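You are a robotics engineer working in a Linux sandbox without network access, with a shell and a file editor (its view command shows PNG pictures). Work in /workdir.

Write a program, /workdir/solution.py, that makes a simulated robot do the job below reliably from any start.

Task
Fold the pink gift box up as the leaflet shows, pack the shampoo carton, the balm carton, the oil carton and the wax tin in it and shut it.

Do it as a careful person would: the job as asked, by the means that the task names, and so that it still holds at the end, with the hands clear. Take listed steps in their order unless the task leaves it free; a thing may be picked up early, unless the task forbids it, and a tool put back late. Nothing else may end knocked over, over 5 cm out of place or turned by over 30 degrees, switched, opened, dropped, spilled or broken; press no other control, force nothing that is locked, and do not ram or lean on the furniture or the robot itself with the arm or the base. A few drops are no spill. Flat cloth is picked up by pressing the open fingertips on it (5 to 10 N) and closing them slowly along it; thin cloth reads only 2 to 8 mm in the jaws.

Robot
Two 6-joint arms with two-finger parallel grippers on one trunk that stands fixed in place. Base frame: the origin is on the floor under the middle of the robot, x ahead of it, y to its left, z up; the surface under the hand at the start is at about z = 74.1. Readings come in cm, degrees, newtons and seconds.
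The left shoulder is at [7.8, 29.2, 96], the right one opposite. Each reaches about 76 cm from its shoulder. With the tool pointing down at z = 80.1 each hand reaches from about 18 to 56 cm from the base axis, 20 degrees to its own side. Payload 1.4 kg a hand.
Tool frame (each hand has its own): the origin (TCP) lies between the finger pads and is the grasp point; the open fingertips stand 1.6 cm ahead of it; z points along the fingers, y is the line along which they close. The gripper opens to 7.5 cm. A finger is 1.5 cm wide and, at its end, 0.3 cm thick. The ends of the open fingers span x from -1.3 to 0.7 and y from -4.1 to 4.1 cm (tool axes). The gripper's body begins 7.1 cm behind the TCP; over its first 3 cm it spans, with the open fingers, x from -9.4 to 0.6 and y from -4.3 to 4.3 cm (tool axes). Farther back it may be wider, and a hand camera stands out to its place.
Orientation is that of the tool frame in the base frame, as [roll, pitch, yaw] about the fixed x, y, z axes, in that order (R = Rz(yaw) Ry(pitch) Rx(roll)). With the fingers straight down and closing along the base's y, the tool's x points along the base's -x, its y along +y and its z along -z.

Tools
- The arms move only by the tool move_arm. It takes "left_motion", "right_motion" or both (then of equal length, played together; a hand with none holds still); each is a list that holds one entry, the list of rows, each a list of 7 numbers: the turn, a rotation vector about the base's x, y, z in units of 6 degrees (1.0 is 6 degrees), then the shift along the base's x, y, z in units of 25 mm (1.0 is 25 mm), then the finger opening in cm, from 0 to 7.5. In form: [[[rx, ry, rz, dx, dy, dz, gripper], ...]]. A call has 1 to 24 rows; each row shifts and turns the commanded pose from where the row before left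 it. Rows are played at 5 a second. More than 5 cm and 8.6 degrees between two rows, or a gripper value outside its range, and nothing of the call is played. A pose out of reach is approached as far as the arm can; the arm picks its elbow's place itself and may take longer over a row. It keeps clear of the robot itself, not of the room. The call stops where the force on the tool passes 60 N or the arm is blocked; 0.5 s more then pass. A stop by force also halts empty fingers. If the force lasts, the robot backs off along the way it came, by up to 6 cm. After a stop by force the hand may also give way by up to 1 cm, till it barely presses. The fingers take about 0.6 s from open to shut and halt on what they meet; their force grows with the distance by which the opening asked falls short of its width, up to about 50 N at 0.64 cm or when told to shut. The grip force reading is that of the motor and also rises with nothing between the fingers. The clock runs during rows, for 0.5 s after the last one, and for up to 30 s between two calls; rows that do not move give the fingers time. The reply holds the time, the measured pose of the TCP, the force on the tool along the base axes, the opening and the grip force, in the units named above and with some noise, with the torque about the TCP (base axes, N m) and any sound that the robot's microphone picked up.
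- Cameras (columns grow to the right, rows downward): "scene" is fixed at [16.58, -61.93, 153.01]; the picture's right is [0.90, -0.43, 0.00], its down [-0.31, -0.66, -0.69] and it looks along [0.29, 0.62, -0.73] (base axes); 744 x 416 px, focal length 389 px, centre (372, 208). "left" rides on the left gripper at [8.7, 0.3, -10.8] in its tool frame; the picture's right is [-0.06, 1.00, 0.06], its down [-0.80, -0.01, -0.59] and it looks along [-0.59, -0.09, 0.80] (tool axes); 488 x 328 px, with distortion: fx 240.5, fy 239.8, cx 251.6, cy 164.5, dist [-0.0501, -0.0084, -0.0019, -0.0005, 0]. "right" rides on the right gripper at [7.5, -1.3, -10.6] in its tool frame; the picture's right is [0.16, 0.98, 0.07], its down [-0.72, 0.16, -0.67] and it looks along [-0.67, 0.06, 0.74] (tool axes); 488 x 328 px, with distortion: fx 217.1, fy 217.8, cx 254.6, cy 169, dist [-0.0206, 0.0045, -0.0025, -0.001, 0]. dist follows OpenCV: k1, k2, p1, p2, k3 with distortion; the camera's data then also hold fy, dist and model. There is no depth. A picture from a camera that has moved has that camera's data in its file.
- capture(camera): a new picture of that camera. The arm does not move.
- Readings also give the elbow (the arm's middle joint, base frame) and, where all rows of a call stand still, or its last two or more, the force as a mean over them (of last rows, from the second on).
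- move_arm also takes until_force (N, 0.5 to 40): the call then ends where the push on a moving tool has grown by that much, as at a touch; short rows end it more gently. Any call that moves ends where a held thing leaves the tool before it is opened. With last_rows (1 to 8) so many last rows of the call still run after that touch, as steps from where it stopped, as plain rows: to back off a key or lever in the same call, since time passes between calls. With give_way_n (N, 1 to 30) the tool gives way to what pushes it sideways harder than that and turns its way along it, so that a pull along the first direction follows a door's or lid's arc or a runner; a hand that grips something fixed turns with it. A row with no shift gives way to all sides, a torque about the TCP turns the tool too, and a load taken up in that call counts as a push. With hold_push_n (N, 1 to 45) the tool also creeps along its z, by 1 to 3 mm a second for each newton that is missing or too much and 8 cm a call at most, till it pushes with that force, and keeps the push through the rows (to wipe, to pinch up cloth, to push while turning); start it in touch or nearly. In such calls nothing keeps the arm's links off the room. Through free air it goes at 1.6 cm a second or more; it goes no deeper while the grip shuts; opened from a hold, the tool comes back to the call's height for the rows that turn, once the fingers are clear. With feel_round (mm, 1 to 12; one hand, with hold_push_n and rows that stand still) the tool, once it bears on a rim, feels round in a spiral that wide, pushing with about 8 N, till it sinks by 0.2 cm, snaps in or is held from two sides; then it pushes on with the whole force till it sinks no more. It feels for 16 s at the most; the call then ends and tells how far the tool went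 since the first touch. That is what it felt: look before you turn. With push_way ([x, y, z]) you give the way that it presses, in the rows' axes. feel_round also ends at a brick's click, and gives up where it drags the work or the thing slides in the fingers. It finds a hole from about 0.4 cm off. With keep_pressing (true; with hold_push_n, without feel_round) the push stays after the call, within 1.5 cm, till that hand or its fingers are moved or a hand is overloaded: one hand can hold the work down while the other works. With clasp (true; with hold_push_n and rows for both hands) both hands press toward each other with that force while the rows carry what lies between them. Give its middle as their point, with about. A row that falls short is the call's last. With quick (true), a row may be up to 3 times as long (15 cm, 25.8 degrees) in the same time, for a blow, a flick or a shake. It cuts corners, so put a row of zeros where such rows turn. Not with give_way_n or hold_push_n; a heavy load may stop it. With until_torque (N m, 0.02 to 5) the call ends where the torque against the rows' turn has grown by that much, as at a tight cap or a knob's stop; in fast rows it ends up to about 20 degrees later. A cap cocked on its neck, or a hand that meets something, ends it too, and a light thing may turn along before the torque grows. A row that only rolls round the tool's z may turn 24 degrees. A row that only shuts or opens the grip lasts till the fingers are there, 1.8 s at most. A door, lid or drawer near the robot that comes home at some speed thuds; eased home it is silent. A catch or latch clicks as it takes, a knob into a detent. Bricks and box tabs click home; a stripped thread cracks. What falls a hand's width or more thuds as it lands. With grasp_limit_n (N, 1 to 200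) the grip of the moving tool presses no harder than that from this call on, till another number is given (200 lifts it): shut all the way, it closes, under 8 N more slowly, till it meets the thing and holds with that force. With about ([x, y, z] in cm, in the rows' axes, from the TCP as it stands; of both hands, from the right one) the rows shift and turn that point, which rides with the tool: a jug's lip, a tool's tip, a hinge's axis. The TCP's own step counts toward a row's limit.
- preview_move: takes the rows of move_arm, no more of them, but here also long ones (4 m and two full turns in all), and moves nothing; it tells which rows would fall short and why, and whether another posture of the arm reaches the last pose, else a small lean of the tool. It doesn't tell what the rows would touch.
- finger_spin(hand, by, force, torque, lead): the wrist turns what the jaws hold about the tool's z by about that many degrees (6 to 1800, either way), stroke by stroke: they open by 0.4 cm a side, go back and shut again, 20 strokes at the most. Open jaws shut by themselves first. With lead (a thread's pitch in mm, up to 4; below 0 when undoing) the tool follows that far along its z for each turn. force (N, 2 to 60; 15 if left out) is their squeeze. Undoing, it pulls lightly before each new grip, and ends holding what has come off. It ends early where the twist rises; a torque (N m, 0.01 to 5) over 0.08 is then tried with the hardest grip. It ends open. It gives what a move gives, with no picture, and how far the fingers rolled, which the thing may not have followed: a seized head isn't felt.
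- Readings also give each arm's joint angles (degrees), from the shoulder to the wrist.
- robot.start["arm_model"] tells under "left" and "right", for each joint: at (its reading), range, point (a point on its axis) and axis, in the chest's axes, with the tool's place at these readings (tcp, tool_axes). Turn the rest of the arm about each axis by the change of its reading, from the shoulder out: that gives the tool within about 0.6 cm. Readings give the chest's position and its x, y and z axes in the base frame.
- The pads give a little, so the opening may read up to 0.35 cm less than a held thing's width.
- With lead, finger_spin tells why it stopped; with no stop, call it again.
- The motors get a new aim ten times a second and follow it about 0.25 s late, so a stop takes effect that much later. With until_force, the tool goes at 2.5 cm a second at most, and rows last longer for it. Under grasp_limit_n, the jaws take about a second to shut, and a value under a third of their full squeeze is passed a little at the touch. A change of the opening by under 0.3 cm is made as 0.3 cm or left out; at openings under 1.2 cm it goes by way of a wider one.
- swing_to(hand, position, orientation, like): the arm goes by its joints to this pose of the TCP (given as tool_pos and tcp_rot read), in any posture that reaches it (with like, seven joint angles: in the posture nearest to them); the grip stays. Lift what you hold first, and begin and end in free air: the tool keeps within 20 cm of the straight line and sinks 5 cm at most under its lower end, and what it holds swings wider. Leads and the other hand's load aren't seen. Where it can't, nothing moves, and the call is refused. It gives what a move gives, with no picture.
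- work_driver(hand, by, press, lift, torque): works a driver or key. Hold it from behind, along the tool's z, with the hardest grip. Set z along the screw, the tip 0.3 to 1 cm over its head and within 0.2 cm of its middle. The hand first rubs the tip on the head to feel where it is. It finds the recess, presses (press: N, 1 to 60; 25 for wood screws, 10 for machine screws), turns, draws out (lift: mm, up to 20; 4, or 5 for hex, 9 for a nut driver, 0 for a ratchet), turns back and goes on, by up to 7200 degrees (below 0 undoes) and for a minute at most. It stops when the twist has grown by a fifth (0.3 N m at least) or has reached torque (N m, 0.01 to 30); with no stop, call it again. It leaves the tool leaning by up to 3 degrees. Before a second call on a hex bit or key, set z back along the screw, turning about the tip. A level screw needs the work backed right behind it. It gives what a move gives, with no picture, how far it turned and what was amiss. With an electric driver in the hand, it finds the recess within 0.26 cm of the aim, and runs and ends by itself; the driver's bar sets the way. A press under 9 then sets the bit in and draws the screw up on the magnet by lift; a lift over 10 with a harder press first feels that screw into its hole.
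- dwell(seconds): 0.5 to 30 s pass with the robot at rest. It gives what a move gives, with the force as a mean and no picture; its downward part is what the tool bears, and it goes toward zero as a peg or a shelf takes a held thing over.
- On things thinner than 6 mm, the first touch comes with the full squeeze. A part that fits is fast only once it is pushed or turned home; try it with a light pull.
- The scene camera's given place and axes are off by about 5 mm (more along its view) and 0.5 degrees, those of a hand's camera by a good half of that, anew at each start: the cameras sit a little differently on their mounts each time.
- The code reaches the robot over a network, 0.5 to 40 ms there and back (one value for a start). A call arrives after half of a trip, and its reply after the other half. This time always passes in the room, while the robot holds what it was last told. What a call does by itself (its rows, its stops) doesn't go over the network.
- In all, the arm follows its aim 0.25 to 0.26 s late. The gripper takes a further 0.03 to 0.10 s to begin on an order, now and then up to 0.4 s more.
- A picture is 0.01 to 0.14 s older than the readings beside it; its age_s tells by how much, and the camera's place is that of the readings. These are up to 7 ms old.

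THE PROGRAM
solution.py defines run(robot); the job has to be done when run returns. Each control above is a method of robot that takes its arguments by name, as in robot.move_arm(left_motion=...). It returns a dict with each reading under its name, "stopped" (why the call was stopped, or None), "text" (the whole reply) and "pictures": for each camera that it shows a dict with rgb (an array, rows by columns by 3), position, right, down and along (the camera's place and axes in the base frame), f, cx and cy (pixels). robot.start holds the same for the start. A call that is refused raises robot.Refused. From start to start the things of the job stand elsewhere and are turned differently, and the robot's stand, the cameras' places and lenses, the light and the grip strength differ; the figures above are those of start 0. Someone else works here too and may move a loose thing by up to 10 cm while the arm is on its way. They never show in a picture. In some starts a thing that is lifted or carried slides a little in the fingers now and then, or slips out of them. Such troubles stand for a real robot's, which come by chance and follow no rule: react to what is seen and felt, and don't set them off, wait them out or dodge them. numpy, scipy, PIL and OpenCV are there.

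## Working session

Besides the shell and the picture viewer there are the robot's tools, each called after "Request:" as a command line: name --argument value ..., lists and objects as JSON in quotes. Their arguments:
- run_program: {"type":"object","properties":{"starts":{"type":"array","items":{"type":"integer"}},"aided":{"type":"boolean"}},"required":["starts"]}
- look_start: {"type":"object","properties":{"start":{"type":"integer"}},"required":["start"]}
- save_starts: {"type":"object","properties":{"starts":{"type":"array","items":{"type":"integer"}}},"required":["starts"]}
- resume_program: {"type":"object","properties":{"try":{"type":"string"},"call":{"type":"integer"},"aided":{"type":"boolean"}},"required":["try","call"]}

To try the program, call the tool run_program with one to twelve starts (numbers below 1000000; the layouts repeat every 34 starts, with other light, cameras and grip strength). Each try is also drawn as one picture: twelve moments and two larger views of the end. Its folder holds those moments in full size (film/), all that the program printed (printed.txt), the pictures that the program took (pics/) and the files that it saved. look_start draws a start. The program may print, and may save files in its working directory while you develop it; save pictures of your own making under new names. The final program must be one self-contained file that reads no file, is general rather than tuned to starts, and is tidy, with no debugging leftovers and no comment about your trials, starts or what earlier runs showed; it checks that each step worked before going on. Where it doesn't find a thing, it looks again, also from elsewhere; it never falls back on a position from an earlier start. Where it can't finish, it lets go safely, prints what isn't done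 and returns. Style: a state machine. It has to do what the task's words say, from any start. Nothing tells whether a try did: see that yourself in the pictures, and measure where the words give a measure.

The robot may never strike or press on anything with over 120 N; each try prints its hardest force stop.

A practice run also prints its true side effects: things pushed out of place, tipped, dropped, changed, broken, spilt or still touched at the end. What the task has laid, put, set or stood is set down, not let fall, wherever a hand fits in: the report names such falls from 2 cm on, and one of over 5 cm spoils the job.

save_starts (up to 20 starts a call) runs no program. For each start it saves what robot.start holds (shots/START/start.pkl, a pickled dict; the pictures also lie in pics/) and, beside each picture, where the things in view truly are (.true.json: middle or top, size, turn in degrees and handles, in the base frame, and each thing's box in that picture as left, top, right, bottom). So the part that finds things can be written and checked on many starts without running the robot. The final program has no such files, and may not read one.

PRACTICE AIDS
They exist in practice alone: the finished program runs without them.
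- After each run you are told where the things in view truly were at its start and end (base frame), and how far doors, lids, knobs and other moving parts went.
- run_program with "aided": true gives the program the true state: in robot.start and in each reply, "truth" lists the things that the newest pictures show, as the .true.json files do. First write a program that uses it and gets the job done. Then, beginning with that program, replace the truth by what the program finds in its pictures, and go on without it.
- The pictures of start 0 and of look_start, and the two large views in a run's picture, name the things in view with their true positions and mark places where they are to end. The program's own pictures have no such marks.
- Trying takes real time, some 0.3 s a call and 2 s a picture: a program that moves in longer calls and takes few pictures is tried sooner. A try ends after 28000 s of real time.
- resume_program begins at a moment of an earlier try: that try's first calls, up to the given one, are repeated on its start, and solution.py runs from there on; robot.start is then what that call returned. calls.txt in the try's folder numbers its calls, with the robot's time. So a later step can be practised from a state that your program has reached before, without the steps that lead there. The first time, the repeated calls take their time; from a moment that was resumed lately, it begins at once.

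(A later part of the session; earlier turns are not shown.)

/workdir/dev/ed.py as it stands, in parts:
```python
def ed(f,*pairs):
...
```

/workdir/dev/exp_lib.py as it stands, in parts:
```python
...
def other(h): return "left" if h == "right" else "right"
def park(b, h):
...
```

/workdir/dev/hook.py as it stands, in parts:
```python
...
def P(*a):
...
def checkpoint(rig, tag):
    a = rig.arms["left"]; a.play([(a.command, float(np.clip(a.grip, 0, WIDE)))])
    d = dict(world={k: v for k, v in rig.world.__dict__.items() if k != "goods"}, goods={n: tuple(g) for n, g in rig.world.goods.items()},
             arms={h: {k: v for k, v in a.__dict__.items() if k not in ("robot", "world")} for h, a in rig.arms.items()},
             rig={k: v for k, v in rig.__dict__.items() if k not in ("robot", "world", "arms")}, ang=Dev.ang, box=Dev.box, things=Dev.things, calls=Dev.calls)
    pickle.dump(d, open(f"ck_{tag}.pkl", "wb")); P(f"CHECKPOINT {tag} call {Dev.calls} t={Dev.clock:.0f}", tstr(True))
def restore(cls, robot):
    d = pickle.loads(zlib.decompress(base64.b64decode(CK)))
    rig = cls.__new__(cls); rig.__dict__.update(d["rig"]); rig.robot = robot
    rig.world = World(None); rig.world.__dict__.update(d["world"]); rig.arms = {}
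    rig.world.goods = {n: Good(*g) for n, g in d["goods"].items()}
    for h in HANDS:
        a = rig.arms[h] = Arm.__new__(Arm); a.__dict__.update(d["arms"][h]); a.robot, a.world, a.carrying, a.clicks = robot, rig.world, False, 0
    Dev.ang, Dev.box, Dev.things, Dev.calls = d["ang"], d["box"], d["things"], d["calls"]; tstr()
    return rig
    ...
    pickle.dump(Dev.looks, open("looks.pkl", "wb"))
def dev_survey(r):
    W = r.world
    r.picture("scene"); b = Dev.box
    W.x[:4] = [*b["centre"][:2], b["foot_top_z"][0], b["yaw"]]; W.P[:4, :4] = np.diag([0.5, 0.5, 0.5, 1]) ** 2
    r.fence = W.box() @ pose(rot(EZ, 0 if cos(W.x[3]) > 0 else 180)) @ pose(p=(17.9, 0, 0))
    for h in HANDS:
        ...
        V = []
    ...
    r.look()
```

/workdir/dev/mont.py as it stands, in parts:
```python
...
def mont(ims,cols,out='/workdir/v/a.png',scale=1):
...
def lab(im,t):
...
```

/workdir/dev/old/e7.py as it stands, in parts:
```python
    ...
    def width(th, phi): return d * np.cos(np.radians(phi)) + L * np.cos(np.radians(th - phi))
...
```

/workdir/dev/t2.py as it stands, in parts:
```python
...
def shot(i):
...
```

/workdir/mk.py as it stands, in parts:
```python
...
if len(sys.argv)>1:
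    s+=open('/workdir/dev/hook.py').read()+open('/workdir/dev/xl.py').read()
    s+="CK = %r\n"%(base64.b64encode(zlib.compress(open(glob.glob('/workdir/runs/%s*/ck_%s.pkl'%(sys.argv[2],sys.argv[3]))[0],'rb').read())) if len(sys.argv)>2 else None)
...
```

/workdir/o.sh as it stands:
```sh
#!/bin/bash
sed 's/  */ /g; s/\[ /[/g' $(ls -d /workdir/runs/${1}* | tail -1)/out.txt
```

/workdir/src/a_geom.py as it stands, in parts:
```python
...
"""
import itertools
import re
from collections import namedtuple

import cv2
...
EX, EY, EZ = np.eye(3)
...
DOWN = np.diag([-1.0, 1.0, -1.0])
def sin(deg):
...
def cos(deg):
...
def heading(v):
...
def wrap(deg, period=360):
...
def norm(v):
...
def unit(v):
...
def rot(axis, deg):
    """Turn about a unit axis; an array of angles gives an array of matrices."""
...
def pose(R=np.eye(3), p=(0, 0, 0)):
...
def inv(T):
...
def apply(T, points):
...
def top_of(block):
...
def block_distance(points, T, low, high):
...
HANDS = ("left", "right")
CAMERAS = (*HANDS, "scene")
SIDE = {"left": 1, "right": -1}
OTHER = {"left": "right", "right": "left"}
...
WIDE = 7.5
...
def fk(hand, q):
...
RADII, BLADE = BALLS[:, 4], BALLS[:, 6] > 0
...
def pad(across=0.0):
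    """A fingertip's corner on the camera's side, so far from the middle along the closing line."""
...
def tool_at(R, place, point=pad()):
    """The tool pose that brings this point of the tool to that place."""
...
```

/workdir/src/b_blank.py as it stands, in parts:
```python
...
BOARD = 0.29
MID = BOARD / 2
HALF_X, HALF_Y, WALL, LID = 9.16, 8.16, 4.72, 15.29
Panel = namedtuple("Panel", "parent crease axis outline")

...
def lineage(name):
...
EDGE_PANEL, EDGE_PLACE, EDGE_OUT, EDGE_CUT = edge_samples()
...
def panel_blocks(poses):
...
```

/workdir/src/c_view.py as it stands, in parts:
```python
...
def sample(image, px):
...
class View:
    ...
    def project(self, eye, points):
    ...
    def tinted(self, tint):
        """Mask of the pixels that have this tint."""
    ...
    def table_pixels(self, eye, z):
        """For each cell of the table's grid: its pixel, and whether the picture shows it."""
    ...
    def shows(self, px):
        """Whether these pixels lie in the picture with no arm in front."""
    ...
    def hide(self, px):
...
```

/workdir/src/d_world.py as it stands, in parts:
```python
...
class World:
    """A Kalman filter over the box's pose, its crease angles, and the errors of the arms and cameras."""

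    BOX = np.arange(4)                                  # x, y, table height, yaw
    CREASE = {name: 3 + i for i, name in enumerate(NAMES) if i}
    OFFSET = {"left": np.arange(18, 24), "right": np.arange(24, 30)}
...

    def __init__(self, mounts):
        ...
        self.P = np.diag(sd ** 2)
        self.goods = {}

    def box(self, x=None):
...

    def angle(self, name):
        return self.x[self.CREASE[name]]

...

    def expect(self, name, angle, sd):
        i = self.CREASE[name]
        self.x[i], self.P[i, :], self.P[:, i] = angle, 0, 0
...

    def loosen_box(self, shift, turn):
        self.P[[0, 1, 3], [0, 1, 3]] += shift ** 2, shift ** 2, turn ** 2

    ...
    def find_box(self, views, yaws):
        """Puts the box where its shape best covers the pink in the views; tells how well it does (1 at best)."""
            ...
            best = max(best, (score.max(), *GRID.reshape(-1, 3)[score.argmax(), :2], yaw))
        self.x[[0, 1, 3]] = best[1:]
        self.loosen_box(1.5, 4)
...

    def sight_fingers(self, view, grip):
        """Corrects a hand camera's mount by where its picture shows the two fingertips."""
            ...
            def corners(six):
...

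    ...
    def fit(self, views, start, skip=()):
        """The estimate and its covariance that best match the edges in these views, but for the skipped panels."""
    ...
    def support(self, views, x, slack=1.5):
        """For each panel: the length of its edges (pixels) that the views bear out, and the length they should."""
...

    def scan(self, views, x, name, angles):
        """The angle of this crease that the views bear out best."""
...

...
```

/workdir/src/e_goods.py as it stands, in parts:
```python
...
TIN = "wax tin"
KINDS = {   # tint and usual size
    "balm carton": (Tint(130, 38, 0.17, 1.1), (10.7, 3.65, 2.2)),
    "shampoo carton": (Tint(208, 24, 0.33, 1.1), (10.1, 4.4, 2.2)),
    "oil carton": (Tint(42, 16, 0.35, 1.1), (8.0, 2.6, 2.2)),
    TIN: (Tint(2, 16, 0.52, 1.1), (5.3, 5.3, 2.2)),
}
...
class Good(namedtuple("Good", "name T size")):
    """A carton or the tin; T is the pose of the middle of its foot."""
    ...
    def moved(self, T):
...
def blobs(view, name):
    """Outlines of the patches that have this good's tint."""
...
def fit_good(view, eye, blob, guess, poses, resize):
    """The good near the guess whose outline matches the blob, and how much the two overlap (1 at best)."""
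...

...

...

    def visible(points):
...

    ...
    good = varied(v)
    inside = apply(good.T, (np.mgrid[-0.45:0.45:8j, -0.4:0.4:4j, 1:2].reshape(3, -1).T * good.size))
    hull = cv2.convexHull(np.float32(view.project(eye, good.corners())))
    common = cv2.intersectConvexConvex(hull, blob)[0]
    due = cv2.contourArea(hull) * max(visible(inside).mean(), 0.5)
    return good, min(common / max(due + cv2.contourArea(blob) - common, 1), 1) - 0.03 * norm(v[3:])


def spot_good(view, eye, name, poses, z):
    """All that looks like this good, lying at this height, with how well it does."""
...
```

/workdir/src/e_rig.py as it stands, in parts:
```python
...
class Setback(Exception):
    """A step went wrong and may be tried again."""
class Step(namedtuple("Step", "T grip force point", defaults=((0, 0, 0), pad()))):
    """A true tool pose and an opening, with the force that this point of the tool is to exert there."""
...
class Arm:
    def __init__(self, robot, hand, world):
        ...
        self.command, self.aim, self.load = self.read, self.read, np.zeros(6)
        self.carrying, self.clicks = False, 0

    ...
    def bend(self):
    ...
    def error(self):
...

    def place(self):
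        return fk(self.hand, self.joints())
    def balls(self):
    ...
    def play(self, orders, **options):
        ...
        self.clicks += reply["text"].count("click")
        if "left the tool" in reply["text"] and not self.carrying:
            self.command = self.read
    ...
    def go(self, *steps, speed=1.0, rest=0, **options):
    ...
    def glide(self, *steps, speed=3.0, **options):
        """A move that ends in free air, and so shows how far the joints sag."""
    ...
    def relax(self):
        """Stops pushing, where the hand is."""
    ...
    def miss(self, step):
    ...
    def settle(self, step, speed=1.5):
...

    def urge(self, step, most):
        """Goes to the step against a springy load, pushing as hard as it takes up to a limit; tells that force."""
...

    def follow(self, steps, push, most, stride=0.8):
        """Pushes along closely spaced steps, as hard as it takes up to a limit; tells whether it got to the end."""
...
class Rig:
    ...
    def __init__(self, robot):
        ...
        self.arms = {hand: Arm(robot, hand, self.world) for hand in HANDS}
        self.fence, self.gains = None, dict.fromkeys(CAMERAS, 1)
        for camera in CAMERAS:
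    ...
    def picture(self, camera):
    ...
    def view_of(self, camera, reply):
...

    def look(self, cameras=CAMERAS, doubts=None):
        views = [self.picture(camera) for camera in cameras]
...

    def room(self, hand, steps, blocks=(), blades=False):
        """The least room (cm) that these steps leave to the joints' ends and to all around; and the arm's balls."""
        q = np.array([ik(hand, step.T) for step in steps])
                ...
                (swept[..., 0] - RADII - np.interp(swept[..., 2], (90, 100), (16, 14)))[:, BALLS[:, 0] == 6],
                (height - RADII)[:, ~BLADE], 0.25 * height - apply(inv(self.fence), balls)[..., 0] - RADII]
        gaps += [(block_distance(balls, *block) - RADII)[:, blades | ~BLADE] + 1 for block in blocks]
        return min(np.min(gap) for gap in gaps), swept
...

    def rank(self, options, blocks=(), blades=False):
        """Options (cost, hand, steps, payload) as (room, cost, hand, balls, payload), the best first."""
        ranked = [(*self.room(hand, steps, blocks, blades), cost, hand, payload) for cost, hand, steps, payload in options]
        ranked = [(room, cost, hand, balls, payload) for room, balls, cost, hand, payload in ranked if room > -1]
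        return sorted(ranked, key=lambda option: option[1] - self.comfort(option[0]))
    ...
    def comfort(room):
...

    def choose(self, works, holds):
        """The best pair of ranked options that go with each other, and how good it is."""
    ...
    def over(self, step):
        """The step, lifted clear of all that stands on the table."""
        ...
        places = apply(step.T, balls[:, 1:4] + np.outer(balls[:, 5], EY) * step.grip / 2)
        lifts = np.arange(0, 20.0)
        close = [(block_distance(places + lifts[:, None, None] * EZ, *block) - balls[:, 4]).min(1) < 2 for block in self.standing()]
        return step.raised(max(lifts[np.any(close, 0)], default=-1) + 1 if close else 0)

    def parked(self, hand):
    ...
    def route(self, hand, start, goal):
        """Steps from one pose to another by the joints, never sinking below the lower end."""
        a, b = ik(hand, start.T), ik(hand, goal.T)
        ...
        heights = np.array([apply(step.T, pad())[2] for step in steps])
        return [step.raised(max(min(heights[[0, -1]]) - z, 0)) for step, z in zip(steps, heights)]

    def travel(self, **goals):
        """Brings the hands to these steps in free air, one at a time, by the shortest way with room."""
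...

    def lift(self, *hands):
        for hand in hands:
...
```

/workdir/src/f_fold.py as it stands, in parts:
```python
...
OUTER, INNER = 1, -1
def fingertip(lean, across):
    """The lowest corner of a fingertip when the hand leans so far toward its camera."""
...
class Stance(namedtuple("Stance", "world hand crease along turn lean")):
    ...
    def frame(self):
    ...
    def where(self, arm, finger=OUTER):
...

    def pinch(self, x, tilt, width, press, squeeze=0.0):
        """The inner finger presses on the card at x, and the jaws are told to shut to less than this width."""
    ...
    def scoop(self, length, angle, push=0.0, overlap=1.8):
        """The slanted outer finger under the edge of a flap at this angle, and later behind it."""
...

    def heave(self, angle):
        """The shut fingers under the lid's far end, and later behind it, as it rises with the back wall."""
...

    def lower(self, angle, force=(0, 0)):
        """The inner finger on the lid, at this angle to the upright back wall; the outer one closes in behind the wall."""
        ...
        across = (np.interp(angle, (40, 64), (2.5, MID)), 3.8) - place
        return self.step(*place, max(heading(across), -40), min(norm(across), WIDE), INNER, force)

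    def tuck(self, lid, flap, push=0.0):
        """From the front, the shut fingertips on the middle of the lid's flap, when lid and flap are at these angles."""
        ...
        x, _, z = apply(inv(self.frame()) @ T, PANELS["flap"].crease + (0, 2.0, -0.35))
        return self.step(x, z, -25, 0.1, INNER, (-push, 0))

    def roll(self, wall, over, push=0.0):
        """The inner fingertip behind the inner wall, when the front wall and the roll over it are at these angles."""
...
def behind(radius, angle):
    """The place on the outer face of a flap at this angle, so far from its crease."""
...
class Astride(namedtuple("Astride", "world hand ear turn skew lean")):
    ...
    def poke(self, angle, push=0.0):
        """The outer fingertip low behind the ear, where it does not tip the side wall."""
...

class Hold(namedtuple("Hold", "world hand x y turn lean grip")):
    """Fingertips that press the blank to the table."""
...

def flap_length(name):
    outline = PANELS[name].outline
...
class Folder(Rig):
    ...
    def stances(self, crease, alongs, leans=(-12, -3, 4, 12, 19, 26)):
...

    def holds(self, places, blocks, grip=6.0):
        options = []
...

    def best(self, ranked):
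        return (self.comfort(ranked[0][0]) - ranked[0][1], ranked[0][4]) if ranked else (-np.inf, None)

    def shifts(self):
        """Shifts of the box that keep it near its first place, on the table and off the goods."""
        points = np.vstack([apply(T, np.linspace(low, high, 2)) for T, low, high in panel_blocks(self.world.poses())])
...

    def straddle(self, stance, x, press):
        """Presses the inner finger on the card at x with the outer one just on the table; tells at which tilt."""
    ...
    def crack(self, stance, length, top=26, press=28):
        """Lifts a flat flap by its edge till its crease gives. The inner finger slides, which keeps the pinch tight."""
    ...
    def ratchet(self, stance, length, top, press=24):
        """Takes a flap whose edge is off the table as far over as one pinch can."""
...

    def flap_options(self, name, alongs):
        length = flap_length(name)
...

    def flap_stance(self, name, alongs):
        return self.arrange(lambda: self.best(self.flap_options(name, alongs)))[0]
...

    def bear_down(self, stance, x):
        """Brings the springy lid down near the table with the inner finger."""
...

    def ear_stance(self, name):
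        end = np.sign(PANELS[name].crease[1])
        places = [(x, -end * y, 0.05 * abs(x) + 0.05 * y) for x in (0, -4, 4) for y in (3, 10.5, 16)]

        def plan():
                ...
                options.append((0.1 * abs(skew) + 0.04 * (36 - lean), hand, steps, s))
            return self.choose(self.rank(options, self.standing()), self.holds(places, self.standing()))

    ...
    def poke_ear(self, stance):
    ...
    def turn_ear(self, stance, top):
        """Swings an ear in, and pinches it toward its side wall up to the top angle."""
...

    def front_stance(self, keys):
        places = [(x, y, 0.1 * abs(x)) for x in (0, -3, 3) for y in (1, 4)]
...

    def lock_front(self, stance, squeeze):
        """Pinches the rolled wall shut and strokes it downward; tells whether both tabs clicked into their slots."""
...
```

View /workdir/v/a.png

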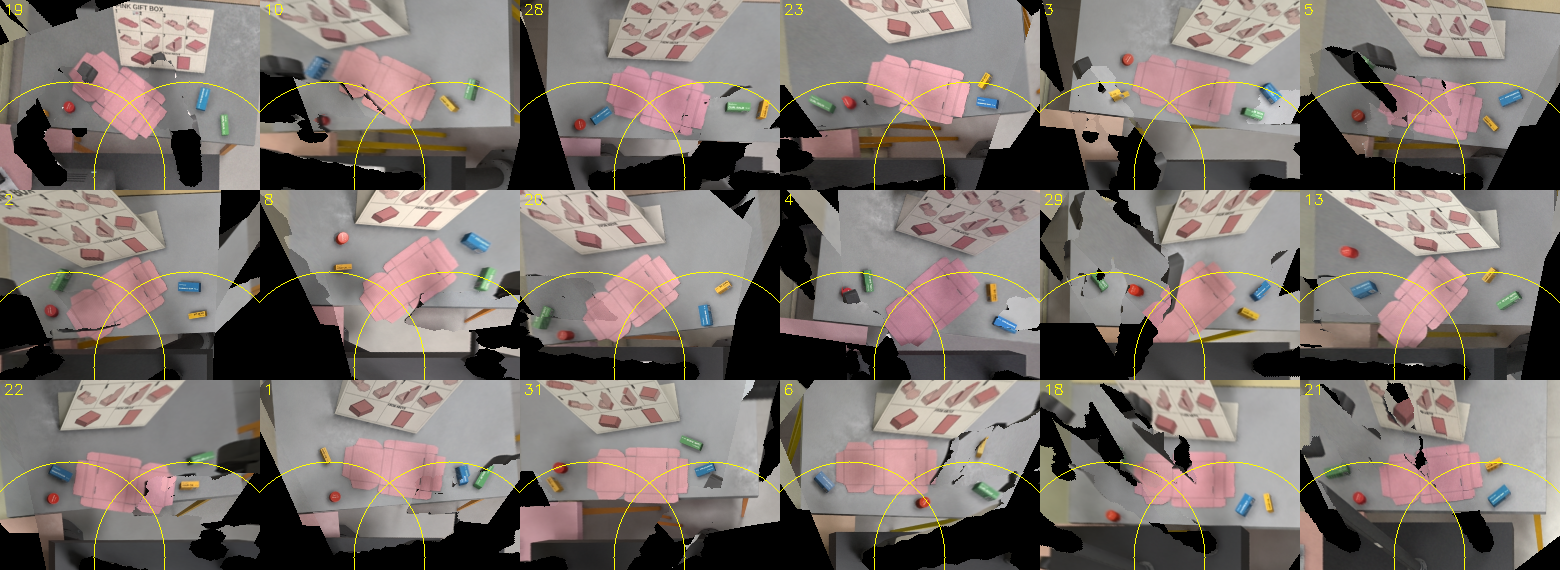

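```bash
cd /workdir && for r in 033 034 035; do sed -n '/^def main/,$p' runs/${r}_start14/solution.py | cut -c1-230; done; ./o.sh 033 | cut -c1-110 | head -48; ./o.sh 034 | cut -c1-110 | head -24;  ./o.sh 037 | cut -c1-110 | head -14
```

```text
def main(robot):
    r = restore(Folder, robot); Dev.verbose = 1; W = r.world
    st = Stance(r.world, "right", "rim", 0, 90, 12); arm = r.arms["right"]
    r.crack(st, 5.07, 6.9, 6.1, 28)
    r.lift("right"); r.look(doubts={"rim": (0, 30)}); checkpoint(r, "rim")
    st, hold = r.front_stance(lambda s: [s.scoop(11, 0, 25).raised(6), s.scoop(11, 0, 25), s.scoop(9.7, 95, 25), s.roll(40, 0), s.roll(90, 0), s.roll(90, 90), s.roll(90, 180)])
    P(short(st), short(hold)); arm = r.arms[st.hand]
    r.travel(**{hold.hand: r.over(hold.step()), st.hand: r.over(st.scoop(11, 0, 25))}); r.look(); r.press(hold, 24)
    arm.settle(st.scoop(11.2, 0, 25).raised(0.5))
    arm.go(st.step(10.6, 0, -25, 3, force=(0, -2)))
    arm.follow([st.scoop(9.7, a, 25) for a in range(6, 96)], 1, 8, 1.3)
    arm.go(*[st.scoop(9.7, a, 25).raised(0) for a in (80, 60, 45)], st.scoop(11.5, 40, 25).raised(0))
    r.lift(st.hand); r.look(doubts={"front": (0, 70)}); checkpoint(r, "up")
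    arm.settle(st.roll(30, 0).raised(5)); arm.settle(st.roll(30, 0).raised(1.5))
    arm.go(*[st.roll(a, 0) for a in (55, 70, 85)])
    P(arm.follow([st.roll(90, a) for a in range(0, 151, 2)], 4, 14))
    checkpoint(r, "rolled"); r.picture("scene")
    for f in (8, 15, 25, 40):
        arm.go(st.roll(90, 180)._replace(grip=0), speed=0.3, rest=3, grasp_limit_n=f)
    arm.go(st.roll(90, 150), st.roll(90, 120), speed=0.3)
    r.look()
def main(robot):
    r = restore(Folder, robot); Dev.verbose = 2; W = r.world
    st = Stance(r.world, "right", "front", 0, 90, 4); arm = r.arms["right"]
    arm.settle(st.roll(30, 0).raised(5)); arm.settle(st.roll(30, 0).raised(1.5))
    arm.go(*[st.roll(a, 0) for a in (55, 70, 85)])
    arm.go(*[st.roll(90, a, a / 30) for a in (10, 30, 50, 70)], speed=0.6)
    for a in (90, 100, 110, 120, 130):
        arm.go(st.roll(90, a, 7), speed=0.4)
    checkpoint(r, "rolled")
    for a in (140, 150, 160, 170, 180):
        arm.go(st.roll(90, a), speed=0.3, rest=1, grasp_limit_n=20)
    for f in (20, 30, 45):
        arm.go(st.roll(90, 180)._replace(grip=0), speed=0.3, rest=3, grasp_limit_n=f)
    arm.go(st.roll(90, 160), st.roll(90, 150), speed=0.3)
    arm.go(st.roll(90, 120), speed=0.3)
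    r.lift("right"); r.look()
def main(robot):
    r = restore(Folder, robot); Dev.verbose = 2; W = r.world
    st = Stance(r.world, "right", "front", 0, 90, 4); arm = r.arms["right"]
    arm.go(*[st.roll(90, a) for a in (140, 150, 160)], speed=0.3, rest=1, grasp_limit_n=20)
    arm.go(st.step(MID, 3, 0, 1.0), speed=0.3, rest=2)
    arm.go(st.step(0.6, 2.6, 0, 2.8), speed=0.3, rest=1)
    arm.go(st.step(0.6, 1.0, 0, 2.8), speed=0.3, rest=1)
    checkpoint(r, "deep")
    for f in (5, 10, 20, 30):
        arm.go(st.step(MID, 1.0, 0, 1.0)._replace(grip=0), speed=0.3, rest=3, grasp_limit_n=f)
    r.picture("right"); r.picture("left")
    arm.go(st.step(0.6, 1.0, 0, 3.8), speed=0.3, rest=1)
    if Dev.ang["front"] < 87 or Dev.ang["inner"] + Dev.ang["rim"] < 170:
        for t in (6, 12, 18):
            arm.go(st.step(-0.8, 0.8, t, 1.0, INNER)._replace(grip=0), speed=0.3, rest=3, grasp_limit_n=25)
        arm.go(st.step(0.6, 1.0, 0, 3.8), speed=0.3, rest=1)
    r.lift("right"); r.look()
 look#0 c457 r sup 0.90 [-0.8 -1.5 0.3 -2. ] 
 r [-0.4 -11.4 -0. ] m [-0.4 -0.4 -0.3] F [0 1 -25] g6.4/9 rim=2 inner=2
 r [-0.3 -11.6 0.2] m [-0.3 0.4 -0.1] F [0 2 -26] g6.0/5 rim=16 inner=23
 r [-0.3 -11.5 0.2] m [-0.3 0.1 -0.1] F [0 0 -24] g6.9/0 rim=1 inner=5
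 look#1 c469 lrs sup 0.94 [-0.8 -1.5 0.3 -2. ] rim:4/1 inner:0/5
CHECKPOINT rim call 470 t=625 be-=92 fe-=92 rim=1 inner=5 s-=87 be+=93 s+=87 fe+=92 box=37.3,-3.9,-11,t0
('right', 'front', 0, 90, 4) ('left', -3, 4, 300, 35, 6.0)
 look#2 c475 lrs sup 0.89 [-0.8 -1.6 0.2 -2. ] inner:0/5
 r [-0.3 -17.9 1.2] m [-0.3 -1. -0.3] F [0 7 0] g3.1/3 rim=5 inner=10
 r [-0.3 -17.7 2. ] m [-0.3 -1.1 -0.3] F [0 7 0] g3.1/3 rim=8 front=3 inner=12
 r [-0.3 -17.3 2.9] m [-0.3 -1. -0. ] F [-1 8 -1] g3.1/4 rim=12 front=5 inner=17
 r [-0.3 -16.6 4. ] m [-0.3 -0.7 0.2] F [0 8 -1] g3.1/2 rim=17 front=7 inner=23
 r [-0.2 -14.7 5.3] m [-0.2 0.5 0.6] F [0 5 -1] g3.1/2 rim=37 front=9 inner=26
 r [-0.2 -13.4 6.3] m [-0.2 0.4 0.1] F [0 3 1] g3.1/1 rim=43 front=18
 r [-0.2 -12.3 7.2] m [-0.2 0.1 0. ] F [0 3 2] g3.1/1 front=28 inner=24
 r [-0.3 -10.8 8. ] m [-0.3 0.3 0.2] F [3 3 1] g3.1/1 rim=41 front=41 inner=22
 r [-0.1 -9.5 8.4] m [-0.1 -0. 0.2] F [2 2 -1] g3.1/0 front=51
 r [-0.1 -7.8 8.6] m [-0.1 0.2 0.3] F [0 1 -1] g3.1/1 front=62
 r [0.2 -16.3 6. ] m [0.2 0.1 -0.1] F [-1 -1 0] g3.0/0 rim=21 front=28 inner=11
 look#3 c495 lrs sup 0.79 [-0.8 -1.6 0.2 -2. ] rim:4/21 front:43/28 inner:0/11
CHECKPOINT up call 496 t=662 be-=92 fe-=92 rim=21 front=28 inner=11 s-=87 be+=93 s+=87 fe+=92 box=37.3,-3.9,-1
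 r [-0.1 -10. 8.3] m [-0.1 -0.9 -0.2] F [0 2 1] g1.5/0 rim=29 front=60 inner=15
 r [-0.1 -6.9 8.5] m [-0.1 0.6 0. ] F [-1 1 0] g1.5/0 front=80
 r [0.1 -5.5 8.6] m [0.1 0.8 0.6] F [2 2 -3] g2.9/0 rim=33 front=84 inner=17
 r [0.2 -4.9 8.2] m [0.2 0.8 0.7] F [1 0 -3] g3.5/0 rim=37 inner=19
 r [0.2 -4.4 7.9] m [0.2 0.9 0.7] F [0 0 -3] g3.8/1 rim=39 front=87 inner=21
 r [0.3 -4.1 7.5] m [0.3 1. 0.7] F [1 -1 -4] g4.1/1 rim=42
 r [0.4 -3.9 7. ] m [0.4 1. 0.8] F [0 0 -5] g4.1/1 rim=47 inner=24
 r [0.3 -3.8 6.9] m [0.3 1. 1.1] F [2 1 -8] g4.1/0 front=89
 r [0.3 -3.6 7. ] m [0.3 1.2 1.1] F [2 1 -10] g4.1/0 inner=22
 r [0.3 -3.5 6.9] m [0.3 1.2 1.4] F [-1 -1 -14] g4.1/0 front=91
 r [0.3 -3.5 6.9] m [0.3 1.2 1.3] F [1 1 -15] g4.1/0 inner=20
 r [0.3 -3.5 6.9] m [0.3 1.3 1.3] F [1 0 -15] g4.1/0 rim=49
False
CHECKPOINT rolled call 516 t=682 be-=92 fe-=92 rim=49 front=91 inner=19 s-=87 be+=93 s+=87 fe+=92 box=37.3,-3.
 r [0.2 -6.2 5.1] m [0.2 1.1 3.3] F [2 2 -14] g1.0/5 fe-=94 rim=71 inner=16
 r [0.3 -6.7 5.1] m [0.3 0.7 3.2] F [1 2 -14] g0.0/26 rim=76 inner=13 fe+=94
 r [0.4 -3.9 6.2] m [0.4 1. 2.4] F [2 1 -9] g3.6/0 fe-=92 rim=67 fe+=92
 look#4 c525 lrs sup 0.47 [-0.8 -1.5 0.2 -2. ] rim:21/67 front:28/90
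END call 525 t=693 be-=92 fe-=92 rim=67 front=90 inner=12 s-=88 be+=93 s+=88 fe+=92 box=37.3,-3.9,-11,t0
 r [0. -15.5 9.1] m [0. -0. -0.1] F [1 0 1] g1.5/0 
 r [-0.1 -15.5 5.6] m [-0.1 0. -0.1] F [0 -1 -1] g1.5/0 
 r [-0.3 -9.8 8.3] m [-0.3 -0.8 -0.3] F [3 3 -1] g1.5/0 rim=30 front=60 inner=15
 r [-0.2 -4.5 7.2] m [-0.2 0.4 0.6] F [0 1 -4] g5.6/0 rim=43 front=88 inner=23
 r [0. -4.8 5.1] m [0. -0.2 -0.4] F [-2 -2 -5] g6.0/2 rim=79 front=76 inner=25
 r [-0.1 -4.7 5. ] m [-0.1 -0.1 0.1] F [1 -1 -6] g6.0/1 
 r [-0. -4.6 4.9] m [-0. 0. 0.5] F [1 -2 -7] g5.0/2 fe-=94 front=78 fe+=94
 r [-0.1 -5. 4.5] m [-0.1 -0.2 0.7] F [1 -1 -9] g4.0/5 inner=32 s-=89 s+=90
 r [-0.1 -5.6 4.1] m [-0.1 -0.5 0.9] F [0 -2 -12] g3.5/10 fe-=89 rim=59 inner=64 fe+=89
CHECKPOINT rolled call 506 t=674 be-=92 fe-=89 rim=59 front=77 inner=64 s-=89 be+=93 s+=90 fe+=89 box=37.3,-3.
 r [-0.2 -5.6 4.1] m [-0.2 -0.2 1.3] F [2 4 -6] g3.1/9 fe-=94 rim=55 front=82 inner=68
 r [-0.2 -6. 3.9] m [-0.2 -0.1 1.5] F [2 3 -6] g2.6/7 fe-=91 rim=57 front=84 inner=74
 >> stopped in row 3 (right hand): the held thing left the tool; the commanded pose is now the measured one
 r [-0.1 -6.4 3.4] m [-0.1 -0.1 1.3] F [1 1 -8] g1.9/1 fe-=89 rim=76 front=87 inner=72
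 r [-0.1 -6.8 3.4] m [-0.1 -0. 1.5] F [1 0 -7] g1.6/8 inner=84
 r [-0.1 -7.2 3.2] m [-0.1 0.2 1.4] F [3 2 -9] g1.2/20 rim=74 front=90 inner=95
 r [-0.1 -7.2 3.2] m [-0.1 0.2 1.4] F [1 1 -11] g1.2/19 
 r [-0.1 -7.1 3.2] m [-0.1 0.2 1.4] F [2 1 -10] g1.1/26 rim=72 inner=98
 r [-0.1 -7.1 3.2] m [-0.1 0.2 1.4] F [0 1 -10] g1.1/36 
 r [0. -6. 2.8] m [0. -0.2 0.4] F [0 0 -2] g2.6/0 rim=65 front=86 inner=82
 r [0.1 -5. 3.7] m [0.1 -0.2 -0. ] F [-3 -1 1] g4.0/0 rim=56 front=79 inner=69
 r [0.2 -7.3 9.2] m [0.1 -0.4 -0.3] F [2 1 1] g4.0/0 rim=43 front=52 inner=56
 look#0 c521 lrs sup 0.43 [-0.8 -1.6 0.2 -2. ] fe-:94/89 rim:21/43 front:28/52 inner:11/56 fe+:93/89
END call 521 t=691 be-=92 fe-=89 rim=43 front=52 inner=56 s-=89 be+=93 s+=89 fe+=89 box=37.3,-3.8,-11,t0
 r [0.2 -8.4 1.9] m [0.2 0.6 0.1] F [0 -1 -1] g2.8/0 
 r [0.2 -8.2 1.9] m [0.2 0.1 -0.3] F [0 -2 1] g0.9/14 rim=69 front=90 inner=111
 r [0.3 -8.2 1.9] m [0.3 0.2 0.1] F [-2 -2 -17] g0.9/14 
 r [0.2 -8.1 1.8] m [0.2 0.2 0. ] F [1 0 -24] g0.9/14 
 r [-0. -8.3 1.4] m [-0. -0. -0.4] F [1 0 -28] g0.9/15 
 r [-0.1 -8.3 1.2] m [-0.1 -0. -0.6] F [2 -2 -35] g0.9/15 rim=80 inner=101
 r [0.2 -7.7 1.8] m [0.3 0.1 0.6] F [2 1 -2] g0.9/16 
 r [0.3 -9.5 2.2] m [0.3 0.2 0.4] F [0 0 0] g4.0/0 
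False
 l [-2.8 4. 8. ] m [0.1 -0. 0.3] F [-1 -1 0] g6.0/0 box=35.9,-3.1,-12,t0
 look#0 c524 lrs sup 0.32 [0.6 -2.4 0.2 -1.1] fe-:94/90 be+:96/93 fe+:93/89
CHECKPOINT locked call 525 t=698 be-=92 fe-=90 rim=79 front=90 inner=100 s-=89 be+=93 s+=89 fe+=89 box=35.9,-3
wing- ('left', 'wing-', -2, -90, -12)
 look#1 c531 lrs sup 0.33 [0.6 -2.3 0.3 -1. ] fe-:94/90 be+:97/93 fe+:93/89
```

```bash
cd /workdir && python3 - <<'E'
exec(open('dev/ed.py').read())
ed('src/d_world.py',
'''        self.goods = {}
''','''        self.table, self.depth = pose(p=(20, 0, 0)), 40.0   # the table's near edge, and how far it is free behind that
        self.goods, self.packed = {}, {}                    # loose goods in the base frame, packed ones in the box's
''',
'''    def sight_fingers''','''    def find_table(self, views):
        """Finds the table's near edge as the longest straight line before the blank."""
        evidence = np.zeros(GRID.shape[:2], np.float32)
        for view in views:
            px, seen = view.table_pixels(self.eye(view), self.x[2])
            seen = cv2.erode(np.uint8(seen & (sample(view.pink, px) < 25)), np.ones((3, 5)))
            shade = cv2.blur(np.log(sample(view.rgb, px) + 10), (1, 3))
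            change = norm(np.roll(shade, 1, 1) - np.roll(shade, -1, 1))
            grey = np.roll(np.ptp(shade, axis=2), -3, 1) < 0.2
            evidence += np.clip(change / 0.15 - 0.3, 0, 1) * seen * grey
        blank, y, best = apply(self.box(), EDGE_PLACE), GRID[:, :1, 1], (-np.inf,)
        for turn in np.arange(-20, 20.1, 0.5):
            depths = blank @ rot(EZ, turn)[:, 0]
            edges = depths.min() - np.arange(-3, 17, CELL)
            x = (edges - y * sin(turn)) / cos(turn)
            lengths = sample(evidence, (np.stack(np.broadcast_arrays(x, y), -1) - GRID[0, 0, :2]) / CELL).sum(0)
            best = max(best, (lengths.max(), turn, edges[lengths.argmax()], depths.max()))
        _, turn, edge, farthest = best
        self.table, self.depth = pose(rot(EZ, turn)) @ pose(p=(edge, 0, 0)), farthest + 4 - edge

    def sight_fingers''',
('    def scan(',None),'''    def merit(self, views, x, slack=1.5):
        hit, due = self.support(views, x, slack)
        return (hit - 0.4 * due).sum()

    def scan(self, views, x, doubts):
        """The best few estimates along a course that the doubtful creases may have taken together."""
        knots = np.array(list(doubts.values()), float)
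        along = np.append(0, np.cumsum(abs(np.diff(knots)).sum(0)))
        course = np.tile(x, (int(along[-1] / 3) + 1, 1))
        for name, angles in zip(doubts, knots):
            course[:, self.CREASE[name]] = np.interp(3 * np.arange(len(course)), along, angles)
        merits = np.array([self.merit(views, guess, 2.5) for guess in course])
        for _ in range(3):
            best = merits.argmax()
            merits[max(best - 4, 0):best + 5] = -np.inf
            yield course[best]

    def observe(self, views, doubts):
        """Takes in the views, and tells what share of the box's outline they bear out."""
        creases = [i for i in self.CREASE.values() if self.P[i, i] > 0.02]
        self.P[creases, creases] += 4
        fits = []
        for guess in self.scan(views, self.fit(views, self.x, doubts)[0], doubts) if doubts else [self.x]:
            for name in doubts:
                self.expect(name, guess[self.CREASE[name]], 3 if len(doubts) == 1 else 8)
            fits.append(self.fit(views, self.x))
        self.x, self.P = max(fits, key=lambda fit: self.merit(views, fit[0]))
        hit, due = self.support(views, self.x)
        return hit.sum() / (due.sum() + 1)

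    def update(self, views, doubts):
        """Like observe, but searches for the box anew if it is not where it was."""
        before = self.x.copy(), self.P.copy()
        share = self.observe(views, doubts)
        if share < 0.6 and len(views) > 1:
            first, (self.x, self.P) = (self.x, self.P), before
            self.find_box(views, self.x[3] + np.arange(-45, 46, 3))
            again = self.observe(views, doubts)
            if again > share + 0.1:
                return again
            self.x, self.P = first
        return share
''',
'''    def expect(self, name, angle, sd):
''','''    def expect(self, name, angle, sd=0.1):
''')
ed('src/e_rig.py',
('    def urge(','    def follow('),'',
'self.carrying, self.clicks = False, 0','self.carried, self.clicks = None, 0   # the good in the jaws, in the tool\'s frame; the clicks heard so far',
'not self.carrying','not self.carried',
'self.fence, self.gains = None, dict.fromkeys(CAMERAS, 1)','self.gains = dict.fromkeys(CAMERAS, 1)',
('    def look(','    def room('),'''    def goods_about(self, but=None):
        world = self.world
        goods = [*world.goods.values(), *(good.moved(world.box()) for good in world.packed.values())]
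        return [good for good in goods if good.name != but]

    def look(self, cameras=CAMERAS, doubts=None):
        """Updates the box from new pictures; doubts gives the course of each crease whose angle is not known."""
        views = [self.picture(camera) for camera in cameras]
        carried = [arm.carried.moved(arm.place()) for arm in self.arms.values() if arm.carried]
        masks = [view.free.copy() for view in views]
        for view, good in itertools.product(views, self.goods_about() + carried):
            if good.name not in self.world.packed or self.world.angle("lid") < 45:
                view.hide(view.project(self.world.eye(view), good._replace(size=good.size + (1, 1, 0)).corners()))
        self.world.update(views, doubts or {})
        for view, mask in zip(views, masks):
            view.free = mask
        return views

    def standing(self, but=None):
        """Blocks for the goods and for the panels that rise from the table, but for one and what it carries."""
        poses = {name: T for name, T in self.world.poses().items() if but not in lineage(name)}
        blocks = [block for block in panel_blocks(poses) if top_of(block) > self.world.x[2] + 1]
        return blocks + [good.block() for good in self.goods_about(but)]

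''',
'blocks=(), blades=False):\n        """The least','blocks=(), blades=False, beyond=0):\n        """The least',
'''                (height - RADII)[:, ~BLADE], 0.25 * height - apply(inv(self.fence), balls)[..., 0] - RADII]
''','''                (height - RADII)[:, ~BLADE], self.world.depth + beyond + 0.25 * height - self.inland(balls) - RADII]
        gaps += [self.inland(apply(step.T, step.point)) - 1 for step in steps if step.force[2] < -10]
''',
'''    def room(''','''    def inland(self, points):
        """How far behind the table's near edge these points lie."""
        return apply(inv(self.world.table), points)[..., 0]

    def room(''',
('    def rank(','        ranked = [(room, cost'),'''    def rank(self, options, *around):
        """Options (cost, hand, steps, payload) as (room, cost, hand, balls, payload), the best first."""
        ranked = [(*self.room(hand, steps, *around), cost, hand, payload) for cost, hand, steps, payload in options]
''',
'''    def choose(''','''    def best(self, ranked):
        """The best of the ranked options, and how good it is."""
        return (self.comfort(ranked[0][0]) - ranked[0][1], ranked[0][4]) if ranked else (-np.inf, None)

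    def choose(''',
('        lifts = np.arange(0, 20.0)','        return step.raised(max(lifts'),'''        places = np.vstack([places] + [arm.carried.moved(step.T).corners() for arm in self.arms.values() if arm.carried])
        lifts, radii = np.arange(0, 20.0), np.pad(balls[:, 4], (0, len(places) - len(balls)))
        close = [(block_distance(places + lifts[:, None, None] * EZ, *block) - radii).min(1) < 2 for block in self.standing()]
''',
'never sinking below the lower end."""','never sinking below the lower end, and over all in between."""',
'''        return [step.raised(max(min(heights[[0, -1]]) - z, 0)) for step, z in zip(steps, heights)]
''','''        between = [step.raised(max(min(heights[[0, -1]]) - z, 0)) for step, z in zip(steps[1:-1], heights[1:-1])]
        return [steps[0], *map(self.over, between), steps[-1]]
''',
'''    def lift(self''','''    def park(self):
        self.travel(**{hand: self.parked(hand) for hand in HANDS})

    def alone(self, hand, step):
        """Brings one hand over the step, with the other out of the way."""
        self.travel(**{OTHER[hand]: self.parked(OTHER[hand]), hand: self.over(step)})

    def lift(self''')
ed('src/f_fold.py',
('    def heave(','    def lower('),'''    def heave(self, length, angle, push=0.0):
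        """The slanted, shut fingers under the lid's far end, and later behind it, as it rises with the back wall."""
        steep = max(angle, 66)
        x, z = behind(length, angle) - 2 * np.array([cos(steep), sin(steep)])
        inward = -np.interp(steep - angle, (0, 30), (0, push))
        return self.step(x, max(z, 0.3), -40, 0.2, INNER, (inward * cos(angle), inward * sin(angle)))

''',
'''    def lower(self, angle, force=(0, 0)):''','''    def lower(self, angle, push=0.0, brace=0.0):''',
'''        return self.step(*place, max(heading(across), -40), min(norm(across), WIDE), INNER, force)
''','''        return self.step(*place, max(heading(across), -40), min(norm(across), WIDE), INNER,
                         (-brace - push * cos(angle), -push * sin(angle)))
''',
'''    def pinch(self''','''    def as_aimed(self, arm):
        """This stance, at that place along the crease where the arm aims now."""
        return self._replace(along=apply(inv(self.frame()) @ fk(arm.hand, arm.aim + arm.error()), self.point(0, 0))[1])

    def polar(self, panel, y):
        """How far from the crease, and at which angle, this place on a panel's middle line now is."""
        x, _, z = apply(inv(self.frame()) @ self.world.poses()[panel], (0, y, MID))
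        return np.hypot(x, z - MID), heading((x, z - MID))

    def pinch(self''',
'-25, 0.1, INNER, (-push, 0))','-25, 0.2, INNER, (-push, 0))',
('class Hold(','def flap_length'),'''class Hold(namedtuple("Hold", "world hand place turn lean grip")):
    """Fingertips that press the box to the table."""

    def step(self, force=(0, 0, 0)):
        box, point = self.world.box(), fingertip(self.lean, 0)
        R = box[:3, :3] @ rot(EZ, self.turn) @ DOWN @ rot(EY, -self.lean)
        return Step(tool_at(R, apply(box, self.place), point), self.grip, force, point)


''',
('    def holds(','    def straddle('),'''    def holds(self, places, blocks=(), z=BOARD, grip=6.0, leans=(-20, 3, 20, 35), force=22):
        """Ranked ways of pressing on the box at these places, of which the first is liked best."""
        options = []
        for hand, place, turn, lean in itertools.product(HANDS, places, range(0, 360, 30), leans):
            hold = Hold(self.world, hand, (*place, z), turn, lean, grip)
            options.append((0.05 * norm(np.subtract(place, places[0])) + 0.012 * abs(lean), hand,
                            [hold.step(-force * EZ), hold.step().raised(7.5 - z)], hold))
        return self.rank(options, self.standing() + list(blocks), True)

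    def press(self, hold, force):
        arm = self.arms[hold.hand]
        arm.settle(hold.step().raised(1))
        if arm.miss(hold.step())[2] > 1.8:
            raise Setback("something is in the way of the holding hand")
        arm.go(hold.step(), hold.step(-force * EZ))
        self.world.loosen_box(0.3, 1)

    def release(self, hold):
        arm = self.arms[hold.hand]
        arm.relax()
        self.lift(hold.hand)
        self.world.loosen_box(0.8, 2)

    def take_hold(self, hold, hand, step, force):
        """One hand holds the box down, and the other waits over its first step."""
        self.travel(**{hold.hand: self.over(hold.step()), hand: self.over(step)})
        before = self.world.x[:2].copy()
        self.look()
        if norm(self.world.x[:2] - before) > 2.5:
            raise Setback("the box has been moved")
        self.press(hold, force)

    def berths(self, least):
        """Places (x, y, yaw) square to the table's edge to which the box can be drawn without touching the goods."""
        world, here = self.world, self.world.x[World.PLACE]
        square = here[2] + wrap(heading(world.table[:, 0]) - here[2], 180)

        def gap(place):
            with world.box_at(place):
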